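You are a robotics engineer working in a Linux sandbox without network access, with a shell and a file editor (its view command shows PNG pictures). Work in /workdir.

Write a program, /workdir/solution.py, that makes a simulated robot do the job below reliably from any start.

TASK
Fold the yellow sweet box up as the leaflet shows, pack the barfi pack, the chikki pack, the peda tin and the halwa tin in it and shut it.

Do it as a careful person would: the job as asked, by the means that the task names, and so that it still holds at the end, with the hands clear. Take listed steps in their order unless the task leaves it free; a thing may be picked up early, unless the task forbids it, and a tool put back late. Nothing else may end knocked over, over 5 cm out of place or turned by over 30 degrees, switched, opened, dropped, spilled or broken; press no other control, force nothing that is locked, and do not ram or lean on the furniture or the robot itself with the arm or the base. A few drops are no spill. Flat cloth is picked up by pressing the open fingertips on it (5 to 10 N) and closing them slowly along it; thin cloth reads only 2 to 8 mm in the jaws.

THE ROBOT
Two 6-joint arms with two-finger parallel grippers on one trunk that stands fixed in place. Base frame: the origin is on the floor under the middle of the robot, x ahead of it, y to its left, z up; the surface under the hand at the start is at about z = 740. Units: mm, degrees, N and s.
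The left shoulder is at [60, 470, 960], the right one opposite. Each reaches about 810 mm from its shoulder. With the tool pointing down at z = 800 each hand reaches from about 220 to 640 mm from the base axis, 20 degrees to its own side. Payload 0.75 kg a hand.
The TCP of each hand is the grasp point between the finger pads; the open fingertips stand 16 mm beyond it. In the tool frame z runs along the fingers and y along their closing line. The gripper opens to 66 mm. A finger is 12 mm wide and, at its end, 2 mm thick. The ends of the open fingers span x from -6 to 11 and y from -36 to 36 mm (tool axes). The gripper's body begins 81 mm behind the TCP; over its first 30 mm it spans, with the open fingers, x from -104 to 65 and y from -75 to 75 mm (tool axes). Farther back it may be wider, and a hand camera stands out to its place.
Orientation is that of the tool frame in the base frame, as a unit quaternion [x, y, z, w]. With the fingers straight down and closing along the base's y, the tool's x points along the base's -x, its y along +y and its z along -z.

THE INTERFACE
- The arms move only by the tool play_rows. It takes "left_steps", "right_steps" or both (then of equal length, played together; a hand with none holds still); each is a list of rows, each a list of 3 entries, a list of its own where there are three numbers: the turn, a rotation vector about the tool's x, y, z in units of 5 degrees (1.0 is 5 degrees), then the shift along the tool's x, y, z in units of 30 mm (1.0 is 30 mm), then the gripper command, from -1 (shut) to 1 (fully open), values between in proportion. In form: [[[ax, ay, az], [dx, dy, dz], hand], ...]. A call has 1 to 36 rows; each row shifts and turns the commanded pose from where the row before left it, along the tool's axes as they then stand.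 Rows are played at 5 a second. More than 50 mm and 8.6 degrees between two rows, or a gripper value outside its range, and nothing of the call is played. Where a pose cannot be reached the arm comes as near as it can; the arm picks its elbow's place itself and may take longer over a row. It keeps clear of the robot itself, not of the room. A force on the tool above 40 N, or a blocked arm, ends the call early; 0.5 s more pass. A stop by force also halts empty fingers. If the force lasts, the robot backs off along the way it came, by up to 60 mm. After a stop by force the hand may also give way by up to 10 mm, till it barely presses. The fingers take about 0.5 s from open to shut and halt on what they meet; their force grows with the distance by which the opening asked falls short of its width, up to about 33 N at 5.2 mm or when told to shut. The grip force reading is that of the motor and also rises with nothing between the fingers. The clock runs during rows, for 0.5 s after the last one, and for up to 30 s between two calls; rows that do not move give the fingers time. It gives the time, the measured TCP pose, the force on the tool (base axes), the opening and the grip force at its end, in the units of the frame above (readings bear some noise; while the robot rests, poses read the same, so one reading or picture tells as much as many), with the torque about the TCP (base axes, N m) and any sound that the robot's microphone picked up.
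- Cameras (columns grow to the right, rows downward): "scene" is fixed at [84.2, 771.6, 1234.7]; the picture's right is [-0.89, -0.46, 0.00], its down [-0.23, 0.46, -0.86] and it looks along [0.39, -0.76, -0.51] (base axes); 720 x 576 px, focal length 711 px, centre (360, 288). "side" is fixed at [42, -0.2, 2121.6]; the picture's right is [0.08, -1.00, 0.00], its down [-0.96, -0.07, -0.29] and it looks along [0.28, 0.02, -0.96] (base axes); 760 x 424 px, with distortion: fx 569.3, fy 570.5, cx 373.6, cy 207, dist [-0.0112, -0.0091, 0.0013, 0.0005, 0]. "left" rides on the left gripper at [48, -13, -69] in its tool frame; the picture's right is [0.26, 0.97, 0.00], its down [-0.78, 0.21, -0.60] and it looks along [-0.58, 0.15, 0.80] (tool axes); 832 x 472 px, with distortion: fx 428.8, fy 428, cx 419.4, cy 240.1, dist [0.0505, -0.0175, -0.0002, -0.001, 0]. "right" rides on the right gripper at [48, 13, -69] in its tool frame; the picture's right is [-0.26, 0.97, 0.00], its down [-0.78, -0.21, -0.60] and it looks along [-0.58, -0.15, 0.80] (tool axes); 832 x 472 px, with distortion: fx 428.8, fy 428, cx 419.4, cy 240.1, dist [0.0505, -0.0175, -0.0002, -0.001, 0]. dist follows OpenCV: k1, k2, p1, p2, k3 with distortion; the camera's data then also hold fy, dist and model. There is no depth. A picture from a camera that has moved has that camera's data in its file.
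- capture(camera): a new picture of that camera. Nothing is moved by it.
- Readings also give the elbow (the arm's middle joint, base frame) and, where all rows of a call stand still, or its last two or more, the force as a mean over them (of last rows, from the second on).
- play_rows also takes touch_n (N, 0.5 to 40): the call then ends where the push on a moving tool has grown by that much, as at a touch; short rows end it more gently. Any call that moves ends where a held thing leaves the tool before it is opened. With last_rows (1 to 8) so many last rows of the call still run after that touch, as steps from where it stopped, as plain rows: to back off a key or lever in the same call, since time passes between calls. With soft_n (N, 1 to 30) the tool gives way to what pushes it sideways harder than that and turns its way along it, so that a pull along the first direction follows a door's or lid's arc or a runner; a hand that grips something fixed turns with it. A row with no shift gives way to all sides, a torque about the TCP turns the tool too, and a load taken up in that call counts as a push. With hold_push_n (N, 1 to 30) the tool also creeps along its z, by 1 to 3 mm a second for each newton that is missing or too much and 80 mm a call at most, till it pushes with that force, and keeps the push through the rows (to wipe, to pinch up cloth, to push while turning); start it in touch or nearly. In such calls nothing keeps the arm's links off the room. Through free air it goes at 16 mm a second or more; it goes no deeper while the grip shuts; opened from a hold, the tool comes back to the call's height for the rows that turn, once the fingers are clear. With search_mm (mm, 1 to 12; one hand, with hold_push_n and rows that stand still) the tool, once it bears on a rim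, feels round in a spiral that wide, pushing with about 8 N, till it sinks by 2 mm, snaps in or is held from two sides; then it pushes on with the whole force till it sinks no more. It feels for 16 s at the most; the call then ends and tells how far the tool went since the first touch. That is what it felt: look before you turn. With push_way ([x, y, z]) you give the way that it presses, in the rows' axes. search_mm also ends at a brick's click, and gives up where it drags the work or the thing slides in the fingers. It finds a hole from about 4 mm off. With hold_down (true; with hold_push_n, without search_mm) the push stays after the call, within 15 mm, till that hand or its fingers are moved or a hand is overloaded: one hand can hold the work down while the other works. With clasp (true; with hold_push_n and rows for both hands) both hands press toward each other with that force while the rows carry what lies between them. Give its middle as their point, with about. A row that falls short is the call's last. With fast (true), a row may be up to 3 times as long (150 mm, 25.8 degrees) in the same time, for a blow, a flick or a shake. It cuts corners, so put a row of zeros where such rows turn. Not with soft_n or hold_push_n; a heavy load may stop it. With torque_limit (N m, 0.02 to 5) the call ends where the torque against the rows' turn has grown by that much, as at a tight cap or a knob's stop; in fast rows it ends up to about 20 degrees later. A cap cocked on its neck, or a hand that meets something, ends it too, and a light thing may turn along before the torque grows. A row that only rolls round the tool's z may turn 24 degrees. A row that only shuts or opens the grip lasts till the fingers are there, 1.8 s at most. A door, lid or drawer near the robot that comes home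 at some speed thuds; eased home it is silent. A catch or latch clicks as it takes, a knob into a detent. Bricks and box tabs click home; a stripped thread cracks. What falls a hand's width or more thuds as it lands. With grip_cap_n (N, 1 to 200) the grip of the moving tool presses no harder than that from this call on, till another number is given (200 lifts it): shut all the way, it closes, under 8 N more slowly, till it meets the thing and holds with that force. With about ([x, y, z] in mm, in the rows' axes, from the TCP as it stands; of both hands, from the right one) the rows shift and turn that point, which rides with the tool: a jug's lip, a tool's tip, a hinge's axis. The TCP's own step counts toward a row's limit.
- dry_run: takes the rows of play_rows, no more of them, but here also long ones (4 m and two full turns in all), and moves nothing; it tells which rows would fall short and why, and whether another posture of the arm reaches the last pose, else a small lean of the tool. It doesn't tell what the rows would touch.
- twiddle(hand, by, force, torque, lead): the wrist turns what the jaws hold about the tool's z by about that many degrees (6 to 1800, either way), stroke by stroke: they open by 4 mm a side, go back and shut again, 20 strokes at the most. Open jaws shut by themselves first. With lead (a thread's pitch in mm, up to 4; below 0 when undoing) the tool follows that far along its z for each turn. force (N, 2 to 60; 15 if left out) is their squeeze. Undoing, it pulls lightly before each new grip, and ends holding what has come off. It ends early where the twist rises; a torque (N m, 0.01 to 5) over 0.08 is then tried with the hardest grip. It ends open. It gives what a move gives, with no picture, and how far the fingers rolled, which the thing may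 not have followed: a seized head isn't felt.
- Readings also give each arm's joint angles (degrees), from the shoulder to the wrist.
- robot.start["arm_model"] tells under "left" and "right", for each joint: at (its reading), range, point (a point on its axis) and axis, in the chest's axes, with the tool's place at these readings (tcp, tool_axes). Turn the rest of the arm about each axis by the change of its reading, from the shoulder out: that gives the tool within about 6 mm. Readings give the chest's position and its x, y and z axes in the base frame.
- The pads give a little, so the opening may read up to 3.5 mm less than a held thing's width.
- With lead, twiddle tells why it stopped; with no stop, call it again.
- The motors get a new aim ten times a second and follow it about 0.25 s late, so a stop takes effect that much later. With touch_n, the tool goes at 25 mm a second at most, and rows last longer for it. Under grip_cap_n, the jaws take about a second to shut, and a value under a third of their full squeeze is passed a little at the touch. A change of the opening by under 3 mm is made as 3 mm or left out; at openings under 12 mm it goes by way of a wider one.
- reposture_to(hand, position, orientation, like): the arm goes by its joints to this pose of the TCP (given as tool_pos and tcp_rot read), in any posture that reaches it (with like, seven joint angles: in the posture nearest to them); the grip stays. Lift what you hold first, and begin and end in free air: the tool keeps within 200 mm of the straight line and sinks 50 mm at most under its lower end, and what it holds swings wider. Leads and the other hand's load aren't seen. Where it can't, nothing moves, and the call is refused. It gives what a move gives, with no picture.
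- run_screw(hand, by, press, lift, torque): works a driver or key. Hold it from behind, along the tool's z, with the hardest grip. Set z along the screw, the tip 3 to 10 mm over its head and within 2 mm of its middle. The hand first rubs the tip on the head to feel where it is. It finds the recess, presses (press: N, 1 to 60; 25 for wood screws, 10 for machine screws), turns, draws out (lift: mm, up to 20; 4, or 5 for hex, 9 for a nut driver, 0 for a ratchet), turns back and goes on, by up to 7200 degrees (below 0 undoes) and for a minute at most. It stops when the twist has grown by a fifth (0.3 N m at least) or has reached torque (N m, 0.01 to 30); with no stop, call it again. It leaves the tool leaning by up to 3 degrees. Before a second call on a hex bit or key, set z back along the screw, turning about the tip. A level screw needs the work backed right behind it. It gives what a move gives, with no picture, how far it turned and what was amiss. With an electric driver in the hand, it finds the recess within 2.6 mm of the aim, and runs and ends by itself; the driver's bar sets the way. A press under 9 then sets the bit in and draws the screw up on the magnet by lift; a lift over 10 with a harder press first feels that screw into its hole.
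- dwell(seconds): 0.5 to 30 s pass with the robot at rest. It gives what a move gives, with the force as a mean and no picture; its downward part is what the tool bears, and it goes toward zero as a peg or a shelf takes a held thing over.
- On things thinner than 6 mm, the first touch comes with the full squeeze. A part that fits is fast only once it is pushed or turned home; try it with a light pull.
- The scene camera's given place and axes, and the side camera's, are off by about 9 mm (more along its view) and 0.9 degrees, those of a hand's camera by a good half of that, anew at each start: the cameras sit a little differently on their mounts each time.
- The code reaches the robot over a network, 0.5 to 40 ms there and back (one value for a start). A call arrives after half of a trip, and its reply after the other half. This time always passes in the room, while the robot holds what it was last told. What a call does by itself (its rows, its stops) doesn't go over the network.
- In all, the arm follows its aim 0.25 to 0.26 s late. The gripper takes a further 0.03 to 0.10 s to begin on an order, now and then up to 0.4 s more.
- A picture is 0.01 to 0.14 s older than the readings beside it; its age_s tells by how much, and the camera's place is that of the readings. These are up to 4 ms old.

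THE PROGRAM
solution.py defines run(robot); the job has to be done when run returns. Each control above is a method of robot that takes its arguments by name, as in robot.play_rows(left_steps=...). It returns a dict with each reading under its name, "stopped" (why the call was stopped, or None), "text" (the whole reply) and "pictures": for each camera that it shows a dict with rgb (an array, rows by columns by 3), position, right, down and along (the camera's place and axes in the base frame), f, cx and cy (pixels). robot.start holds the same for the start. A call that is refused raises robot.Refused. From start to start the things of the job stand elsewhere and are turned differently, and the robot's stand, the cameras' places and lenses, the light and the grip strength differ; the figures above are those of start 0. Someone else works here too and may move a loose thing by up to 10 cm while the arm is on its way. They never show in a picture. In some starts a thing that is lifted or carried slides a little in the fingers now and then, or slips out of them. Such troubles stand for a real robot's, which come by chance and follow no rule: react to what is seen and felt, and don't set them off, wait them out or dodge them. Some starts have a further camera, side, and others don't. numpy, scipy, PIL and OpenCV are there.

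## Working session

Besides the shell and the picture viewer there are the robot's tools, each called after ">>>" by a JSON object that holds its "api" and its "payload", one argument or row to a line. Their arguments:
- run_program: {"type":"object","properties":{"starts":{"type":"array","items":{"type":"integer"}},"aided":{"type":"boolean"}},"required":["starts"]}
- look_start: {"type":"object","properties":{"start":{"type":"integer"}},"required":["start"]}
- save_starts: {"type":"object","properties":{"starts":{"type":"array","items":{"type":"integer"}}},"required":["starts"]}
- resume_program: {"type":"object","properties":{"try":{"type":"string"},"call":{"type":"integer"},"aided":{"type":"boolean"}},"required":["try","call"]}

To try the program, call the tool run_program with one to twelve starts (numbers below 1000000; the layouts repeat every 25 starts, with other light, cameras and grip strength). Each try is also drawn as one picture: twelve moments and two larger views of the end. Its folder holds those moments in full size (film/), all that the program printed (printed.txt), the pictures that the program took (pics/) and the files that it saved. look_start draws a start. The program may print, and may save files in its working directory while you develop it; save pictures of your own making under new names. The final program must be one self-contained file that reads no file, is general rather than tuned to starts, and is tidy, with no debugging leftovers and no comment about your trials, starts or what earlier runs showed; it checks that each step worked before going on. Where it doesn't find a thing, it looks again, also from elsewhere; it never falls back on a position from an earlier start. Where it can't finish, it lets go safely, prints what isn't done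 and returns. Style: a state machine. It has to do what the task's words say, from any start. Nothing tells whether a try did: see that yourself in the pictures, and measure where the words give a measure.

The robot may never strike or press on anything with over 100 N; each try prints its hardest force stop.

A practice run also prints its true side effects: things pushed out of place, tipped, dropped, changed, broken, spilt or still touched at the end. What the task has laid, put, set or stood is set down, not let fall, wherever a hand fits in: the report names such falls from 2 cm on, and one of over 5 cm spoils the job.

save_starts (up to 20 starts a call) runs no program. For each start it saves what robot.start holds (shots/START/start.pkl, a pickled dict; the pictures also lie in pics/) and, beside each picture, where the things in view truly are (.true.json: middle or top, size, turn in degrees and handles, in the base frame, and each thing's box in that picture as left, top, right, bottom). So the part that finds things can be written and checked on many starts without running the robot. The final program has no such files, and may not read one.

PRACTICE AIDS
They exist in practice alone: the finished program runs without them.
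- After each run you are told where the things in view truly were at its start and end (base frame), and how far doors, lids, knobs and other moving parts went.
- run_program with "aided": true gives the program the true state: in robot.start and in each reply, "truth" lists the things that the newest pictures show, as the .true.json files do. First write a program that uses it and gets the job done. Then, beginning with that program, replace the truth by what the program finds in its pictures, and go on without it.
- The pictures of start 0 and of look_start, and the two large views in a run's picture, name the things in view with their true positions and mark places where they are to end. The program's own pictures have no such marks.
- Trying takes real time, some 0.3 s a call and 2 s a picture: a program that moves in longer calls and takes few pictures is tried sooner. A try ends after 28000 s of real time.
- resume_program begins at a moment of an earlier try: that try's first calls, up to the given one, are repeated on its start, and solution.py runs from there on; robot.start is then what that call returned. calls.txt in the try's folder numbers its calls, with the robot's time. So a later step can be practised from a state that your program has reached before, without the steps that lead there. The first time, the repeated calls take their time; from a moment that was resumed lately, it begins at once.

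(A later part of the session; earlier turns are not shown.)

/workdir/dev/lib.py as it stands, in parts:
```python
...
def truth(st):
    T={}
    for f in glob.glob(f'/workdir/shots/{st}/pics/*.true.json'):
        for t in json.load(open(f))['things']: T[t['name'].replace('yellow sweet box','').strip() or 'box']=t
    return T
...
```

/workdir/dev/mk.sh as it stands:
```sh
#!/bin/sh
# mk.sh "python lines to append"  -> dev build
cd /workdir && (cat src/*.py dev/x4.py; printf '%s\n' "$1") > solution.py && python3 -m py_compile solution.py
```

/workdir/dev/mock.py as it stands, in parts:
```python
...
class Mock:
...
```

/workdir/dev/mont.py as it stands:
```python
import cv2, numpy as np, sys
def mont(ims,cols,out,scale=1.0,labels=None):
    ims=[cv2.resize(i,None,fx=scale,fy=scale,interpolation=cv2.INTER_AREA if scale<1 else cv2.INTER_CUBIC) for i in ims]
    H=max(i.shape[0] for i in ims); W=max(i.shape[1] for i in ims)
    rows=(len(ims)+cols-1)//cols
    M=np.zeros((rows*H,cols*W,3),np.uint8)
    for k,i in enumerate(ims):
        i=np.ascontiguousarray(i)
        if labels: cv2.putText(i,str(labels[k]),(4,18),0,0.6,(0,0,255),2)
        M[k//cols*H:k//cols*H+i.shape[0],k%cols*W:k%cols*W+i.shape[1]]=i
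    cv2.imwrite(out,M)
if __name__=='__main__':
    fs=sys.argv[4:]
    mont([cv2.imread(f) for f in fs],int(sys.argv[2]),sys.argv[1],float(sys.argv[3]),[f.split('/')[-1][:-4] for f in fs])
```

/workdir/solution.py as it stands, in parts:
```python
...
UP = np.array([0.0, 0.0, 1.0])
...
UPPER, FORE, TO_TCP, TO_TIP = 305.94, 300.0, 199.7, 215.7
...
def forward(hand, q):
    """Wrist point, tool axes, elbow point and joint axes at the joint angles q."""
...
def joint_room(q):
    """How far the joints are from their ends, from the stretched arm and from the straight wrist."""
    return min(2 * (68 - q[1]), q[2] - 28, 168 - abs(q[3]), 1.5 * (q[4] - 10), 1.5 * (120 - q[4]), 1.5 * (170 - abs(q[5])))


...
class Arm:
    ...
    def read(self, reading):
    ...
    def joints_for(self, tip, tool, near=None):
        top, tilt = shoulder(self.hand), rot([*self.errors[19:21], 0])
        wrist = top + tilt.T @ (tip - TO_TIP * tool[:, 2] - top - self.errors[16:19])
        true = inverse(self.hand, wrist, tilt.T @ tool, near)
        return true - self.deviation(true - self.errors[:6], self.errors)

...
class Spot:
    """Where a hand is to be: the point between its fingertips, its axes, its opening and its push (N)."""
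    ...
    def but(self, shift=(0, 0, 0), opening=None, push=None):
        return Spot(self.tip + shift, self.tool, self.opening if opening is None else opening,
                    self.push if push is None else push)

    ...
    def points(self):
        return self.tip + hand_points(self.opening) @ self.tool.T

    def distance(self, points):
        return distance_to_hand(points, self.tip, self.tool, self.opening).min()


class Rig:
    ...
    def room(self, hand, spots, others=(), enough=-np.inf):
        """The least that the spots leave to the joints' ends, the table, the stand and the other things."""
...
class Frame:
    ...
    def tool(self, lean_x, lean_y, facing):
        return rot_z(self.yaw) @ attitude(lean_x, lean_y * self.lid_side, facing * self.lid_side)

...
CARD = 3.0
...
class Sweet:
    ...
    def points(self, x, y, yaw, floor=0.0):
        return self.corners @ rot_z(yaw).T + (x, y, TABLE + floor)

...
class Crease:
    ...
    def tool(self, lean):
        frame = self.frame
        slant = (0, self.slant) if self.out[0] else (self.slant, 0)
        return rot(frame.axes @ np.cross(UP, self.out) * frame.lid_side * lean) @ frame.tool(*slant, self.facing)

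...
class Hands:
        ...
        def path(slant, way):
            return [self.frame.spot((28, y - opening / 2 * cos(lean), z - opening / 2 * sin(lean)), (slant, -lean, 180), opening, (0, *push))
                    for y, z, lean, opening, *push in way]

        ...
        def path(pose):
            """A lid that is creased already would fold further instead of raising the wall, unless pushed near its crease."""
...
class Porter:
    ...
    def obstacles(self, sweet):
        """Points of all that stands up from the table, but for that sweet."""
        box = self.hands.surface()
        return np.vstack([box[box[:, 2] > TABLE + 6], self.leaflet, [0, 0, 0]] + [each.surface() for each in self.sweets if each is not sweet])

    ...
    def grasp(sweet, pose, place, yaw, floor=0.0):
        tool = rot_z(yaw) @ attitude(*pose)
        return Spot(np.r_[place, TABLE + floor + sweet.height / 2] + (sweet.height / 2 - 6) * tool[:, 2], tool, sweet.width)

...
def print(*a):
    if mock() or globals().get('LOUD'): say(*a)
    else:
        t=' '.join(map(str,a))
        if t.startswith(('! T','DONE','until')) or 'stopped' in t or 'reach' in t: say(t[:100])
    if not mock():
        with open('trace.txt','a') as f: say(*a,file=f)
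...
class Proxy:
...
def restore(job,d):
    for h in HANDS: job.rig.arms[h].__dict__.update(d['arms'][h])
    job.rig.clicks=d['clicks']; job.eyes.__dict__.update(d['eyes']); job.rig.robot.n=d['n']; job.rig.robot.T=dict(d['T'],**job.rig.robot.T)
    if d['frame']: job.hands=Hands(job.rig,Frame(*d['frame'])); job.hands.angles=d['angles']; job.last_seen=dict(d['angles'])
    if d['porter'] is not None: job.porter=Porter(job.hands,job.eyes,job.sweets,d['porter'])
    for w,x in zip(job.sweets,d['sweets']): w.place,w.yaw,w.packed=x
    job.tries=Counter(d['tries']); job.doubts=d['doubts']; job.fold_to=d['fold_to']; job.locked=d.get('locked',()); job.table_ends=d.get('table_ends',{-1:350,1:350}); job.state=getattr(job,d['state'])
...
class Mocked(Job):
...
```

```bash
cd /workdir; grep -A1 -E '^(51[0-6]|529|53[0-3]) ' runs/132_start100/log.txt | grep -v '^--'| cut -c1-140; grep -l draw_in runs/*/log.txt | tr '\n' ' '; for d in $(grep -l draw_in runs/*/log.txt | tail -5); do echo $d; grep -A1 draw_in $d | grep -v '^--' | tail -4 | cut -c1-130; done; grep -A1 -E '^(60[0-9]) ' runs/132_start107/log.txt | grep -v '^--'| cut -c1-140; ls runs/132_start107/st5* runs/132_start100/st5*
```

```text
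510 capt peer.peer.take {'camera': 'left'}
511 play pack.stand_aside.rise l F[-8  1  2] w66 g0 r F[ 1  1 -5] w66 g0
      r e[1.1 2.6 4.6]
512 play pack.stand_aside.travel l F[-6  1  2] w66 g0 r F[6 2 0] w66 g0
      r e[ 3.  -0.   1.5]
513 play draw_in.approach.rise l F[ 1  0 -5] w66 g0 r F[5 1 0] w66 g0
      l e[-0.6  1.5 -3.9]
514 play draw_in.approach.travel l F[-15   3  -1] w0 g26 r F[ 5  2 -1] w66 g0
      l e[-0.3  2.   2.4]
515 play put_by.draw_in.approach l F[-11   2   4] w0 g26 r F[ 4  2 -1] w66 g0
      l e[-0.6 -0.   2.2]
516 play pack.put_by.draw_in l F[ 7 -1 -7] w0 g26 r F[ 4  1 -1] w66 g0
      l e[-1.9  0.1 -6.7]
529 play pack.stand_aside.travel l F[-6  0  4] w66 g0 r F[ 2  1 -4] w66 g0
      r e[1.5 2.  3.9]
530 play draw_in.approach.rise l F[ 2  0 -5] w66 g0 r F[ 2  0 -2] w66 g0
      l e[-0.6 -0.2 -4.8]
531 play draw_in.approach.travel l F[-14   2   1] w0 g26 r F[ 2  2 -3] w66 g0
      l e[-1.1  0.3  0.7]
532 play put_by.draw_in.approach l F[-8  1  4] w0 g26 r F[ 2  1 -2] w66 g0
      l e[1.5 0.1 1.7]
533 play pack.put_by.draw_in l F[10 -2 -6] w0 g26 r F[ 2  1 -2] w66 g0
      l e[-2.5 -2.9 -4.4]
runs/083_start0/log.txt runs/132_start100/log.txt runs/083_start0/log.txt
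486 play put_by.draw_in.approach l F[-10   3   3] w0 g26 r F[ 5  2 -1] w66 g0
      l e[2.  1.6 1.7]
487 play pack.put_by.draw_in l F[ 6 -2 -5] w0 g26 r F[ 4  2 -1] w66 g0
      l e[-1.5  0.9 -4.1]
runs/132_start100/log.txt
617 play put_by.draw_in.approach l F[-12   2   4] w0 g23 r F[ 1  1 -3] w66 g0
      l e[ 0.2 -1.5 -0.3]
618 play pack.put_by.draw_in l F[ 8 -1 -6] w0 g22 r F[ 4  0 -3] w66 g0
      l e[-2.6 -1.1 -7.5]
600 play carry.approach.rise l F[ 0 -1 -5] w66 g0 r F[ 0  1 -4] w66 g0
      l e[ 0.  -0.5 -0.7]
601 play carry.approach.travel l F[ 6 -3  0] w66 g0 r F[-1 -1 -3] w66 g0
      l e[1.4 0.4 0.6]
602 play pack.carry.approach l F[1 0 3] w66 g0 r F[ 0  0 -3] w66 g0
      l e[-1.7  0.3 -2.2]
603 capt carry.still.take {'camera': 'left'}
604 capt still.offset.take {'camera': 'left'}
605 play pack.carry l F[ 2 -2  4] w66 g0 r F[ 2  1 -2] w66 g0
      l e[-0.6 -0.3 13. ]
606 play withdraw.stand_aside.travel l F[ 2 -1  4] w66 g0 r F[0 0 3] w66 g0
      r e[0.4 0.5 1.5]
607 repo withdraw.stand_aside.travel l F[2 0 2] w66 g0 r F[0 0 2] w66 g0
608 play recover.withdraw.let_go l F[2 0 3] w66 g0 r F[ 0 -1  2] w66 g0
      l e[ -0.2  -6.9 -69. ]
609 play withdraw.stand_aside.travel l F[ 2 -1  3] w66 g0 r F[8 2 0] w66 g0
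      r e[-1.8  0.2 -4.5]
runs/132_start100/st504.pkl
runs/132_start100/st507.pkl
runs/132_start100/st521.pkl
runs/132_start100/st538.pkl
runs/132_start100/st555.pkl
runs/132_start100/st572.pkl
runs/132_start100/st589.pkl
runs/132_start107/st514.pkl
runs/132_start107/st539.pkl
runs/132_start107/st542.pkl
runs/132_start107/st564.pkl
runs/132_start107/st567.pkl
runs/132_start107/st589.pkl
runs/132_start107/st593.pkl
```

```bash
cd /workdir; cat > /tmp/t10.py <<'E'
import sys,os; sys.path.insert(0,'/workdir/dev'); from mock import *
os.chdir('/tmp'); G={}; exec(open('/workdir/solution.py').read().split("\nRESUME=")[0],G); G['MOCK']=True
globals().update({k:v for k,v in G.items() if k not in('__name__','mock')})
def load(f):
    job=G['JOB']=Mocked(Proxy(Mock(4,G))); restore(job,pickle.load(open('/workdir/runs/%s/st%03d.pkl'%(f.split(':')[0],int(f.split(':')[1])),'rb'))); return job
E
cat > /tmp/t11.py <<'E'
exec(open('/tmp/t10.py').read())
job=load('132_start100:507'); w=job.sweets[2]; P=job.porter; rig=job.rig; ob=P.obstacles(w); print(w.place, P.leaflet[:,1].max(), P.leaflet[:,0].min())
for place in ((728,268),(780,300),(700,400),(760,420),(800,330)):
  w.place=np.array(place,float)
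  for lean in (16,24,32,40,48,56):
    best=max(((rig.room('left',[P.grasp(w,(s*lean,0,f),w.place,yaw).but(UP*l,66) for l in (0,40,90)],[ob]),s*lean,f,yaw) for s in (1,-1) for f in (180,0) for yaw in range(0,360,30)))
    g=P.grasp(w,(best[1],0,best[2]),w.place,best[3]).but(opening=66)
    print(place,lean,np.round(best,1),'joint %.0f table %.0f ob %.0f'%(joint_room(rig.arms['left'].joints_for(g.tip,g.tool)),g.points()[48:,2].min()-748,g.distance(ob)-5), 'fingers low %.1f'%(g.points()[:48,2].min()-740))
job=load('132_start107:593'); w=job.sweets[3]; w.place=np.array([250,260.]); P=job.porter; fr=job.hands.frame; rig=job.rig
plan=P.plan(w,[(fr.place((-30,37,0))[:2],fr.yaw+90)],[(a,0) for a in (0,-8,8,-16,16,-24,24)],CARD)
s=plan[0].but(13*UP,66); arm=rig.arms['left']; q=arm.joints_for(s.tip,s.tool); wr,tool,el,_=forward('left',q); rd=Spot(wr+TO_TIP*tool[:,2],tool,66)
print(s.tool.round(2),q,joint_room(q),s.points()[:,0].min(),rd.points()[:,0].min(),rd.points()[rd.points()[:,0].argmin()],arm.errors[:6],el,wr)
E
python3 /tmp/t11.py; python3 - <<'E'
import re
t=open('/workdir/runs/132_start107/printed.txt').read(); print(len(t))
E
grep -rn "robot's body" runs/*/trace.txt | cut -d: -f1 | uniq -c
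```

```text
[728.2 267.7] 232.57059152567777 616.9066593225832
(728, 268) 16 [ -9.8  16.  180.   30. ] joint -10 table 69 ob 3 fingers low 4.5
(728, 268) 24 [-11.3  24.  180.    0. ] joint -11 table 51 ob 6 fingers low 4.0
(728, 268) 32 [ -8.9 -32.  180.  330. ] joint -2 table 27 ob -8 fingers low 3.6
(728, 268) 40 [ -6.8 -40.  180.  330. ] joint 9 table 13 ob -6 fingers low 3.3
(728, 268) 48 [ -6.2 -48.  180.  330. ] joint 11 table 0 ob -5 fingers low 3.2
(728, 268) 56 [-13.1  56.    0.  180. ] joint 12 table -13 ob -7 fingers low 3.2
(780, 300) 16 [ -9.7  16.  180.   30. ] joint -10 table 69 ob 56 fingers low 4.5
(780, 300) 24 [-11.1  24.  180.    0. ] joint -11 table 51 ob 60 fingers low 4.0
(780, 300) 32 [-12.9  32.  180.    0. ] joint -13 table 32 ob 69 fingers low 3.6
(780, 300) 40 [-15.  40. 180.   0.] joint -15 table 12 ob 78 fingers low 3.3
(780, 300) 48 [-10.7  48.  180.  180. ] joint -11 table -8 ob -1 fingers low 3.2
(780, 300) 56 [-13.1  56.    0.  180. ] joint -5 table -13 ob 2 fingers low 3.2
(700, 400) 16 [  6.2  16.    0.  180. ] joint 6 table 51 ob 89 fingers low 4.5
(700, 400) 24 [ 19.9  24.    0.  180. ] joint 20 table 39 ob 89 fingers low 4.0
(700, 400) 32 [ 26.5  32.    0.  180. ] joint 26 table 27 ob 89 fingers low 3.6
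(700, 400) 40 [ 13.4  40.    0.  210. ] joint 21 table 13 ob 56 fingers low 3.3
(700, 400) 48 [  0.1  48.    0.  210. ] joint 21 table 0 ob 51 fingers low 3.2
(700, 400) 56 [-13.1  56.    0.  210. ] joint 19 table -13 ob 46 fingers low 3.2
(760, 420) 16 [ -9.6  16.  180.   30. ] joint -10 table 69 ob 145 fingers low 4.5
(760, 420) 24 [-11.1  24.  180.   30. ] joint -11 table 51 ob 153 fingers low 4.0
(760, 420) 32 [ -2.4  32.    0.  180. ] joint -2 table 27 ob 109 fingers low 3.6
(760, 420) 40 [  8.8  40.    0.  180. ] joint 9 table 13 ob 109 fingers low 3.3
(760, 420) 48 [  0.1  48.    0.  180. ] joint 2 table 0 ob 109 fingers low 3.2
(760, 420) 56 [-13.1  56.    0.  210. ] joint -2 table -13 ob 72 fingers low 3.2
(800, 330) 16 [ -9.7  16.  180.   30. ] joint -10 table 69 ob 86 fingers low 4.5
(800, 330) 24 [-11.  24. 180.   0.] joint -11 table 51 ob 93 fingers low 4.0
(800, 330) 32 [-12.8  32.  180.    0. ] joint -13 table 32 ob 102 fingers low 3.6
(800, 330) 40 [-14.9  40.  180.    0. ] joint -15 table 12 ob 110 fingers low 3.3
(800, 330) 48 [-17.5  48.  180.  330. ] joint -17 table -8 ob 104 fingers low 3.2
(800, 330) 56 [-13.1  56.    0.  180. ] joint -13 table -13 ob 28 fingers low 3.2
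[[-0.  -1.  -0. ]
 [-1.   0.  -0.3]
 [ 0.3  0.  -1. ]] [ 39.8  12.5 143.8  39.5  17.2  84.9] 10.859664747727495 175.0 171.13678875269284 [171.1 276.1 877.3] [-1.1 -0.2  0.1  3.5  1.1  3.4] [ 154.7  391.  1240. ] [247.4 313.7 965.3]
2059
     10 runs/084_start5/trace.txt
     16 runs/132_start107/trace.txt
```

```bash
cd /workdir; sh dev/mk.sh "RESUME='132_start100:507'
def prepare(job):
    rig=job.rig; go=rig.go
    def g(hand,*spots,**o):
        if traceback.extract_stack()[-2].name!='draw_in': return go(hand,*spots,**o)
        s=spots[0]; say(s.tool.round(2),joint_room(rig.arms[hand].joints_for(s.tip,s.tool)))
        for f in (0,4,8,12):
            go(hand,s.but(push=-f*UP),step=6); say(f,rig.actual(hand).tip-s.tip,rig.arms[hand].force)
        rig.robot.capture(camera='left'); rig.robot.capture(camera='side')
        for k in (0.3,1):
            go(hand,s.towards(spots[2],k).but(push=-10*UP),step=6); rig.robot.capture(camera='left'); say(rig.actual(hand).tip-rig.aimed(hand).tip,rig.arms[hand].force,rig.robot.T['peda tin']['centre'])
        raise Done
    rig.go=g"
```

```text
(no output)
```

>>> {"api": "resume_program", "payload": {
  "try": "132_start100",
  "call": 507,
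  "aided": true
}}

```text
start 100: the program ran to its end; ended at 1289 s after 18 calls; force stops 0; side effects: none; picture: runs/133_start100/film.png
truly, at the start (base frame, mm): yellow sweet box middle [383.0, 48.0, 741.0], turned 24.0 degrees; barfi pack middle [463.0, -405.0, 751.0], turned -125.0 degrees; yellow sweet box inside top [382.0, 50.0, 743.0], turned 24.0 degrees; chikki pack middle [467.0, -297.0, 750.0], turned -106.0 degrees; peda tin middle [728.0, 275.0, 751.0], turned 142.0 degrees; halwa tin middle [440.0, 388.0, 751.0], turned -7.0 degrees; yellow sweet box left front ear middle [325.0, -85.0, 741.0], turned to -0.0 degrees (shut 90.0, open 0.0); yellow sweet box inner wall middle [446.0, -93.0, 741.0], turned to -0.0 degrees (shut 90.0, open 0.0); yellow sweet box wall top middle [435.0, -67.0, 741.0], turned to -0.0 degrees (shut 90.0, open 0.0); yellow sweet box back wall middle [343.0, 137.0, 741.0], turned to -0.0 degrees (shut 90.0, open 0.0); yellow sweet box front wall middle [423.0, -41.0, 741.0], turned to -0.0 degrees (shut 90.0, open 0.0); yellow sweet box left back ear middle [246.0, 93.0, 741.0], turned to 0.0 degrees (shut 90.0, open 0.0); yellow sweet box lid middle [306.0, 221.0, 741.0], turned to -0.0 degrees (shut 90.0, open 0.0); yellow sweet box left side middle [285.0, 4.0, 741.0], turned to -0.0 degrees (shut 90.0, open 0.0); yellow sweet box left lid wing middle [217.0, 184.0, 741.0], turned to 0.0 degrees (shut 90.0, open 0.0); yellow sweet box right back ear middle [441.0, 180.0, 741.0], turned to 0.0 degrees (shut 90.0, open 0.0)
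truly, at the end (base frame, mm): yellow sweet box middle [373.0, 21.0, 741.0], turned 1.0 degrees; barfi pack middle [406.0, 7.0, 754.0], turned -180.0 degrees; yellow sweet box inside top [373.0, 23.0, 743.0], turned 1.0 degrees; chikki pack middle [335.0, 4.0, 753.0], turned -179.0 degrees; peda tin middle [727.0, 275.0, 751.0], turned 142.0 degrees; halwa tin middle [440.0, 388.0, 751.0], turned -7.0 degrees; yellow sweet box right lid wing middle [446.0, 188.0, 820.0], turned to 94.3 degrees (shut 90.0, open 0.0); yellow sweet box lid flap middle [369.0, 252.0, 856.0], turned to 57.0 degrees (shut 90.0, open 0.0); yellow sweet box lid middle [370.0, 194.0, 802.0], turned to -0.9 degrees (shut 90.0, open 0.0); yellow sweet box right back ear middle [425.0, 91.0, 767.0], turned to 89.0 degrees (shut 90.0, open 0.0); yellow sweet box back wall middle [371.0, 115.0, 755.0], turned to 31.2 degrees (shut 90.0, open 0.0); sweet box leaflet middle [717.0, 2.0, 873.0], turned -90.0 degrees; yellow sweet box right side middle [455.0, 22.0, 767.0], turned to 89.5 degrees (shut 90.0, open 0.0); yellow sweet box left lid wing middle [294.0, 186.0, 820.0], turned to 92.5 degrees (shut 90.0, open 0.0); yellow sweet box left back ear middle [319.0, 89.0, 767.0], turned to 89.0 degrees (shut 90.0, open 0.0); yellow sweet box wall top middle [374.0, -47.0, 793.0], turned to 88.2 degrees (shut 90.0, open 0.0)
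truly, parts that move: yellow sweet box left front ear turns from 90 (shut) to 0 (open) degrees: -0 at the start, -68.5 to 172 on the way, 89.6 at the end; yellow sweet box inner wall turns from 90 (shut) to 0 (open) degrees: -0 at the start, -0 to 134.7 on the way, 91 at the end; yellow sweet box wall top turns from 90 (shut) to 0 (open) degrees: -0 at the start, -0 to 94 on the way, 88.2 at the end; yellow sweet box back wall turns from 90 (shut) to 0 (open) degrees: -0 at the start, -1.1 to 81 on the way, 31.2 at the end; yellow sweet box front wall turns from 90 (shut) to 0 (open) degrees: -0 at the start, -0.2 to 90.6 on the way, 89.4 at the end; yellow sweet box left back ear turns from 90 (shut) to 0 (open) degrees: 0 at the start, -68.4 to 172 on the way, 89 at the end; yellow sweet box lid turns from 90 (shut) to 0 (open) degrees: -0 at the start, -0.9 to 6.7 on the way, -0.9 at the end; yellow sweet box left side turns from 90 (shut) to 0 (open) degrees: -0 at the start, -0 to 157.8 on the way, 89.7 at the end
[[-0.3 -0.8  0.5]
 [-0.8 -0.  -0.6]
 [ 0.5 -0.6 -0.6]] 9.537588421889836
0 [-0.7  0.9  0. ] [-9.5  2.   5. ]
4 [-0.3  1.2  0.6] [ 5.6 -0.7  5.8]
8 [-1.3  0.3 -0.4] [ 0.4 -1.3 12.4]
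12 [-1.7  1.3 -0.8] [-1.7 -0.5 17.2]
[ -9.    1.6 -14.7] [ 5.4 -0.7 -0.1] [727.0, 275.0, 751.0]
[-10.    3.8 -20.7] [10.2 -1.4 -4.7] [727.0, 275.0, 751.0]
until 525
```

```bash
cd /workdir; ls runs/133_start100/pics | grep png | tail -6; python3 - <<'E'
import cv2,glob,numpy as np
f=sorted(glob.glob('/workdir/runs/133_start100/pics/*.png'))[-4:]
a=cv2.imread(f[0]); s=cv2.imread(f[1]); b=cv2.imread(f[2])
s=cv2.resize(s[20:220,120:420],(708,472))
cv2.imwrite('/workdir/v/a.png',np.hstack([a[:,100:730],s]))
E
```

```text
565_right.png
568_left.png
578_left.png
579_side.png
581_left.png
583_left.png
```

View /workdir/v/a.png

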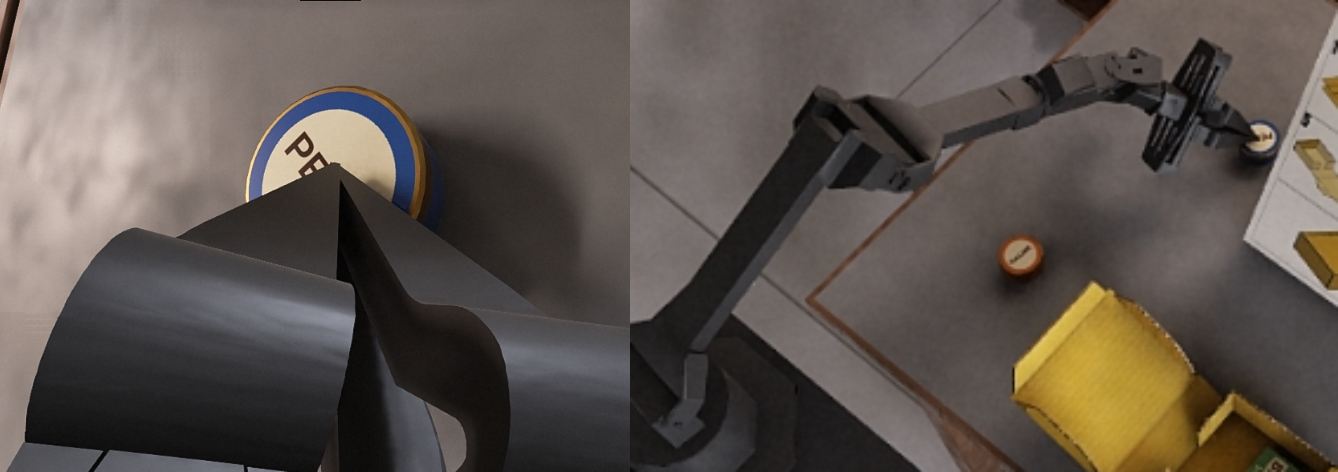

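```bash
cd /workdir; cat > /tmp/t11.py <<'E'
exec(open('/tmp/t10.py').read())
job=load('132_start100:507'); w=job.sweets[2]; P=job.porter; rig=job.rig; ob=P.obstacles(w)
import json
for t in json.load(open(glob.glob('/workdir/shots/0/pics/*scene.true.json')[0]))['things']:
    if 'leaflet' in t['name']: print(t)
print(P.leaflet.min(0),P.leaflet.max(0))
for place in ((728,268),(728,275),(760,290)):
  w.place=np.array(place,float)
  for lean in (36,40,44,48):
   for ac in (0,8,-8):
    best=max(((rig.room('left',[P.grasp(w,(s*lean,ac,f),w.place,yaw).but(UP*l,66) for l in (0,30,60)],[ob]),s*lean,f,yaw) for s in (1,-1) for f in (180,0) for yaw in range(0,360,10)))
    g=P.grasp(w,(best[1],ac,best[2]),w.place,best[3]).but(opening=66)
    if best[0]>-8: print(place,lean,ac,np.round(best,1),'joint %.0f table %.0f ob %.0f'%(joint_room(rig.arms['left'].joints_for(g.tip,g.tool)),g.points()[48:,2].min()-748,g.distance(ob)-5), 'fingers low %.1f'%(g.points()[:48,2].min()-740))
E
python3 /tmp/t11.py; python3 - <<'E'
exec(open('/workdir/dev/lib.py').read())
L=[]
for s in range(25):
    T=truth(s)
    for k in T:
        if k.endswith(('tin','pack')):
            c=np.array(T[k]['centre']); L.append((round(np.hypot(c[0]-60,abs(c[1])-470)),s,k[:5],c[:2].tolist()))
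L.sort(); print(L[:6]); print(L[-10:])
E
```

```text
[ 616.9 -234.1  740.9] [ 784.3  232.6 1007.9]
(728, 268) 36 0 [ -4.7  36.    0.  140. ] joint -1 table 20 ob 0 fingers low 3.4
(728, 268) 36 8 [ -3.4 -36.    0.  330. ] joint -2 table 18 ob -1 fingers low -1.1
(728, 268) 36 -8 [ -3.4  36.    0.  150. ] joint -2 table 16 ob -1 fingers low -1.1
(728, 268) 40 0 [ -4.2  40.    0.  140. ] joint 4 table 13 ob 1 fingers low 3.3
(728, 268) 40 8 [ -1.  40. 180. 130.] joint 5 table 8 ob -1 fingers low -1.1
(728, 268) 40 -8 [ -1. -40. 180. 310.] joint 5 table 9 ob -1 fingers low -1.1
(728, 268) 44 0 [ -1.2 -44.  180.  320. ] joint 7 table 7 ob 1 fingers low 3.2
(728, 268) 44 8 [  2.8  44.    0.  130. ] joint 7 table 3 ob 4 fingers low -1.1
(728, 268) 44 -8 [  2.8 -44.  180.  310. ] joint 7 table 3 ob 4 fingers low -1.1
(728, 268) 48 0 [  0.1  48.    0.  140. ] joint 8 table 0 ob 1 fingers low 3.2
(728, 268) 48 8 [ -3.8  48.    0.  140. ] joint 11 table -4 ob -3 fingers low -1.1
(728, 268) 48 -8 [ -3.8  48.    0.  150. ] joint 9 table -4 ob 5 fingers low -1.1
(728, 275) 36 0 [  0.2  36.  180.  140. ] joint 0 table 22 ob 6 fingers low 3.4
(728, 275) 36 8 [  1.7  36.  180.  130. ] joint 3 table 18 ob 2 fingers low -1.1
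(728, 275) 36 -8 [  1.7 -36.    0.  310. ] joint 3 table 18 ob 2 fingers low -1.1
(728, 275) 40 0 [  3.4 -40.    0.  320. ] joint 4 table 12 ob 7 fingers low 3.3
(728, 275) 40 8 [  5.6  40.  180.  130. ] joint 6 table 8 ob 6 fingers low -1.1
(728, 275) 40 -8 [  5.6 -40.  180.  310. ] joint 6 table 9 ob 6 fingers low -1.1
(728, 275) 44 0 [  6.3 -44.  180.  320. ] joint 7 table 7 ob 7 fingers low 3.2
(728, 275) 44 8 [  2.8  44.    0.  130. ] joint 8 table 3 ob 10 fingers low -1.1
(728, 275) 44 -8 [  2.8  44.    0.  150. ] joint 7 table 3 ob 9 fingers low -1.1
(728, 275) 48 0 [  0.1  48.    0.  140. ] joint 9 table 0 ob 8 fingers low 3.2
(728, 275) 48 8 [ -3.8  48.    0.  140. ] joint 12 table -4 ob 2 fingers low -1.1
(728, 275) 48 -8 [ -3.8  48.    0.  160. ] joint 10 table -4 ob 4 fingers low -1.1
(760, 290) 40 0 [ -4.7  40.  180.  160. ] joint -5 table 12 ob 2 fingers low 3.3
(760, 290) 40 8 [ -3.3  40.  180.  150. ] joint -3 table 8 ob -2 fingers low -1.1
(760, 290) 40 -8 [ -3.3 -40.  180.  330. ] joint -3 table 9 ob -3 fingers low -1.1
(760, 290) 44 0 [  0.3  44.  180.  160. ] joint 0 table 2 ob 2 fingers low 3.2
(760, 290) 44 8 [  0.9 -44.  180.  350. ] joint 1 table 3 ob 4 fingers low -1.1
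(760, 290) 44 -8 [  0.9  44.    0.  170. ] joint 1 table 3 ob 4 fingers low -1.1
(760, 290) 48 0 [  0.1  48.    0.  160. ] joint 3 table 0 ob 2 fingers low 3.2
(760, 290) 48 8 [ -3.8  48.    0.  150. ] joint 4 table -4 ob 3 fingers low -1.1
(760, 290) 48 -8 [ -3.8  48.    0.  170. ] joint 4 table -4 ob 4 fingers low -1.1
[(228, 15, 'halwa', [280.0, 412.0]), (235, 7, 'barfi', [273.0, -371.0]), (246, 15, 'barfi', [260.0, -327.0]), (276, 23, 'halwa', [294.0, 324.0]), (280, 5, 'barfi', [331.0, -398.0]), (283, 14, 'barfi', [323.0, -366.0])]
[(579, 16, 'halwa', [599.0, 259.0]), (580, 22, 'halwa', [601.0, 261.0]), (585, 14, 'chikk', [641.0, -400.0]), (586, 9, 'barfi', [644.0, -427.0]), (597, 17, 'chikk', [653.0, -400.0]), (613, 8, 'peda ', [649.0, 301.0]), (650, 13, 'halwa', [698.0, 348.0]), (680, 11, 'halwa', [659.0, 149.0]), (688, 2, 'chikk', [691.0, -195.0]), (696, 0, 'peda ', [728.0, 275.0])]
```

```bash
cd /workdir; sh dev/mk.sh "RESUME='132_start107:593'
def prepare(job):
    def f():
        rig=job.rig; a=rig.arms['left']; a.read(rig.robot.start); R=a.read_tool
        s=Spot(a.read_tcp+16*R[:,2],R,66); P=s.points(); say(s.tip,a.q,P[P[:,0].argmin()])
        for d in [(x,0,0) for x in (-10,0,4,8,12,20)]+[(0,y,0) for y in (-60,-30,-10,10,30)]:
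            rows=[[[0,0,0],(R.T@np.array(d)/30).tolist(),1]]+[[[0,0,0],(R.T@np.array((0,0,-4.))/30).tolist(),1]]*14
            t=rig.robot.r.dry_run(left_steps=rows)['text']; say(d,t[:150].replace(chr(10),' '))
    once(job,f)"
```

```text
(no output)
```

>>> {"api": "resume_program", "payload": {
  "try": "132_start107",
  "call": 604,
  "aided": true
}}

```text
start 107: the program ran to its end; ended at 1453 s after 11 calls; force stops 0; side effects: none; picture: runs/134_start107/film.png
truly, at the start (base frame, mm): yellow sweet box middle [424.0, -110.0, 741.0], turned 0.0 degrees; barfi pack middle [274.0, -371.0, 751.0], turned 83.0 degrees; yellow sweet box inside top [424.0, -108.0, 743.0], turned 0.0 degrees; chikki pack middle [480.0, -457.0, 750.0], turned -19.0 degrees; peda tin middle [383.0, 248.0, 751.0], turned -97.0 degrees; halwa tin middle [255.0, 262.0, 751.0], turned -158.0 degrees; yellow sweet box left lid wing middle [329.0, 83.0, 741.0], turned to 0.0 degrees (shut 90.0, open 0.0); yellow sweet box inner wall middle [423.0, -265.0, 741.0], turned to -0.0 degrees (shut 90.0, open 0.0); yellow sweet box lid middle [425.0, 79.0, 741.0], turned to 0.0 degrees (shut 90.0, open 0.0); yellow sweet box wall top middle [423.0, -236.0, 741.0], turned to -0.0 degrees (shut 90.0, open 0.0); yellow sweet box left back ear middle [318.0, -13.0, 741.0], turned to 0.0 degrees (shut 90.0, open 0.0); yellow sweet box lid flap middle [426.0, 166.0, 741.0], turned to 0.0 degrees (shut 90.0, open 0.0); yellow sweet box front wall middle [423.0, -207.0, 741.0], turned to -0.0 degrees (shut 90.0, open 0.0); yellow sweet box back wall middle [425.0, -13.0, 741.0], turned to -0.0 degrees (shut 90.0, open 0.0); yellow sweet box right front ear middle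 [530.0, -208.0, 741.0], turned to -0.0 degrees (shut 90.0, open 0.0); yellow sweet box left front ear middle [316.0, -207.0, 741.0], turned to -0.0 degrees (shut 90.0, open 0.0)
truly, at the end (base frame, mm): yellow sweet box middle [374.0, 15.0, 741.0], turned 0.0 degrees; barfi pack middle [412.0, 0.0, 754.0], turned 0.0 degrees; yellow sweet box inside top [374.0, 17.0, 743.0], turned 0.0 degrees; chikki pack middle [337.0, -2.0, 753.0], turned 0.0 degrees; peda tin middle [406.0, 47.0, 764.0], turned -102.0 degrees; halwa tin middle [255.0, 262.0, 751.0], turned -158.0 degrees; yellow sweet box left lid wing middle [297.0, 179.0, 822.0], turned to 90.7 degrees (shut 90.0, open 0.0); yellow sweet box lid flap middle [373.0, 243.0, 860.0], turned to 58.4 degrees (shut 90.0, open 0.0); yellow sweet box lid middle [373.0, 187.0, 804.0], turned to -0.8 degrees (shut 90.0, open 0.0); yellow sweet box left back ear middle [321.0, 84.0, 767.0], turned to 88.5 degrees (shut 90.0, open 0.0); yellow sweet box back wall middle [374.0, 109.0, 755.0], turned to 32.5 degrees (shut 90.0, open 0.0); yellow sweet box right lid wing middle [449.0, 180.0, 822.0], turned to 94.7 degrees (shut 90.0, open 0.0); yellow sweet box left side middle [293.0, 15.0, 767.0], turned to 90.4 degrees (shut 90.0, open 0.0); yellow sweet box right back ear middle [427.0, 80.0, 767.0], turned to 96.9 degrees (shut 90.0, open 0.0); yellow sweet box right side middle [456.0, 16.0, 767.0], turned to 89.7 degrees (shut 90.0, open 0.0); yellow sweet box left front ear middle [323.0, -53.0, 767.0], turned to 89.6 degrees (shut 90.0, open 0.0)
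truly, parts that move: yellow sweet box left lid wing turns from 90 (shut) to 0 (open) degrees: 0 at the start, 0 to 162.8 on the way, 90.7 at the end; yellow sweet box inner wall turns from 90 (shut) to 0 (open) degrees: -0 at the start, -0 to 135.5 on the way, 91.3 at the end; yellow sweet box lid turns from 90 (shut) to 0 (open) degrees: 0 at the start, -0.8 to 4.8 on the way, -0.8 at the end; yellow sweet box wall top turns from 90 (shut) to 0 (open) degrees: -0 at the start, -0 to 93.9 on the way, 87.9 at the end; yellow sweet box left back ear turns from 90 (shut) to 0 (open) degrees: 0 at the start, -71.6 to 171.7 on the way, 88.5 at the end; yellow sweet box lid flap turns from 90 (shut) to 0 (open) degrees: 0 at the start, 0 to 106.6 on the way, 58.4 at the end; yellow sweet box front wall turns from 90 (shut) to 0 (open) degrees: -0 at the start, -0.2 to 90.6 on the way, 89.4 at the end; yellow sweet box back wall turns from 90 (shut) to 0 (open) degrees: -0 at the start, -1.1 to 82.5 on the way, 32.5 at the end
[248.7 259.  777.8] [ 40.3   7.6 143.6  29.9  21.3  95.1] [169.3 276.2 898.1]
(-10, 0, 0) left hand would fall short: row 3, 4, 5, 6, 7, 8, 9, 10, 11, 12, 13, 14, 15 (row 3: the arm would meet the robot's body; short by 4.0 mm and 0.0 degre
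(0, 0, 0) left hand would fall short: row 7, 8, 9, 10, 11, 12, 13, 14, 15 (row 7: the arm would meet the robot's body; short by 4.0 mm and 0.0 degrees; no clear
(4, 0, 0) left hand would fall short: row 9, 10, 11, 12, 13, 14, 15 (row 9: the arm would meet the robot's body; short by 4.0 mm and 0.0 degrees; no clear postu
(8, 0, 0) every row is in reach
(12, 0, 0) every row is in reach
(20, 0, 0) every row is in reach
(0, -60, 0) left hand would fall short: row 7, 8, 9, 10, 11, 12, 13, 14, 15 (row 7: the arm would meet the robot's body; short by 3.0 mm and 0.0 degrees; no clear
(0, -30, 0) left hand would fall short: row 7, 8, 9, 10, 11, 12, 13, 14, 15 (row 7: the arm would meet the robot's body; short by 3.0 mm and 0.0 degrees; no clear
(0, -10, 0) left hand would fall short: row 7, 8, 9, 10, 11, 12, 13, 14, 15 (row 7: the arm would meet the robot's body; short by 4.0 mm and 0.0 degrees; no clear
(0, 10, 0) left hand would fall short: row 7, 8, 9, 10, 11, 12, 13, 14, 15 (row 7: the arm would meet the robot's body; short by 4.0 mm and 0.0 degrees; no clear
(0, 30, 0) left hand would fall short: row 7, 8, 9, 10, 11, 12, 13, 14, 15 (row 7: the arm would meet the robot's body; short by 4.0 mm and 0.0 degrees; no clear
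DONE 593 t=1453 {'bring the box to its place of work': 3, 'prise up the inner': 2, 'prise up the far
```

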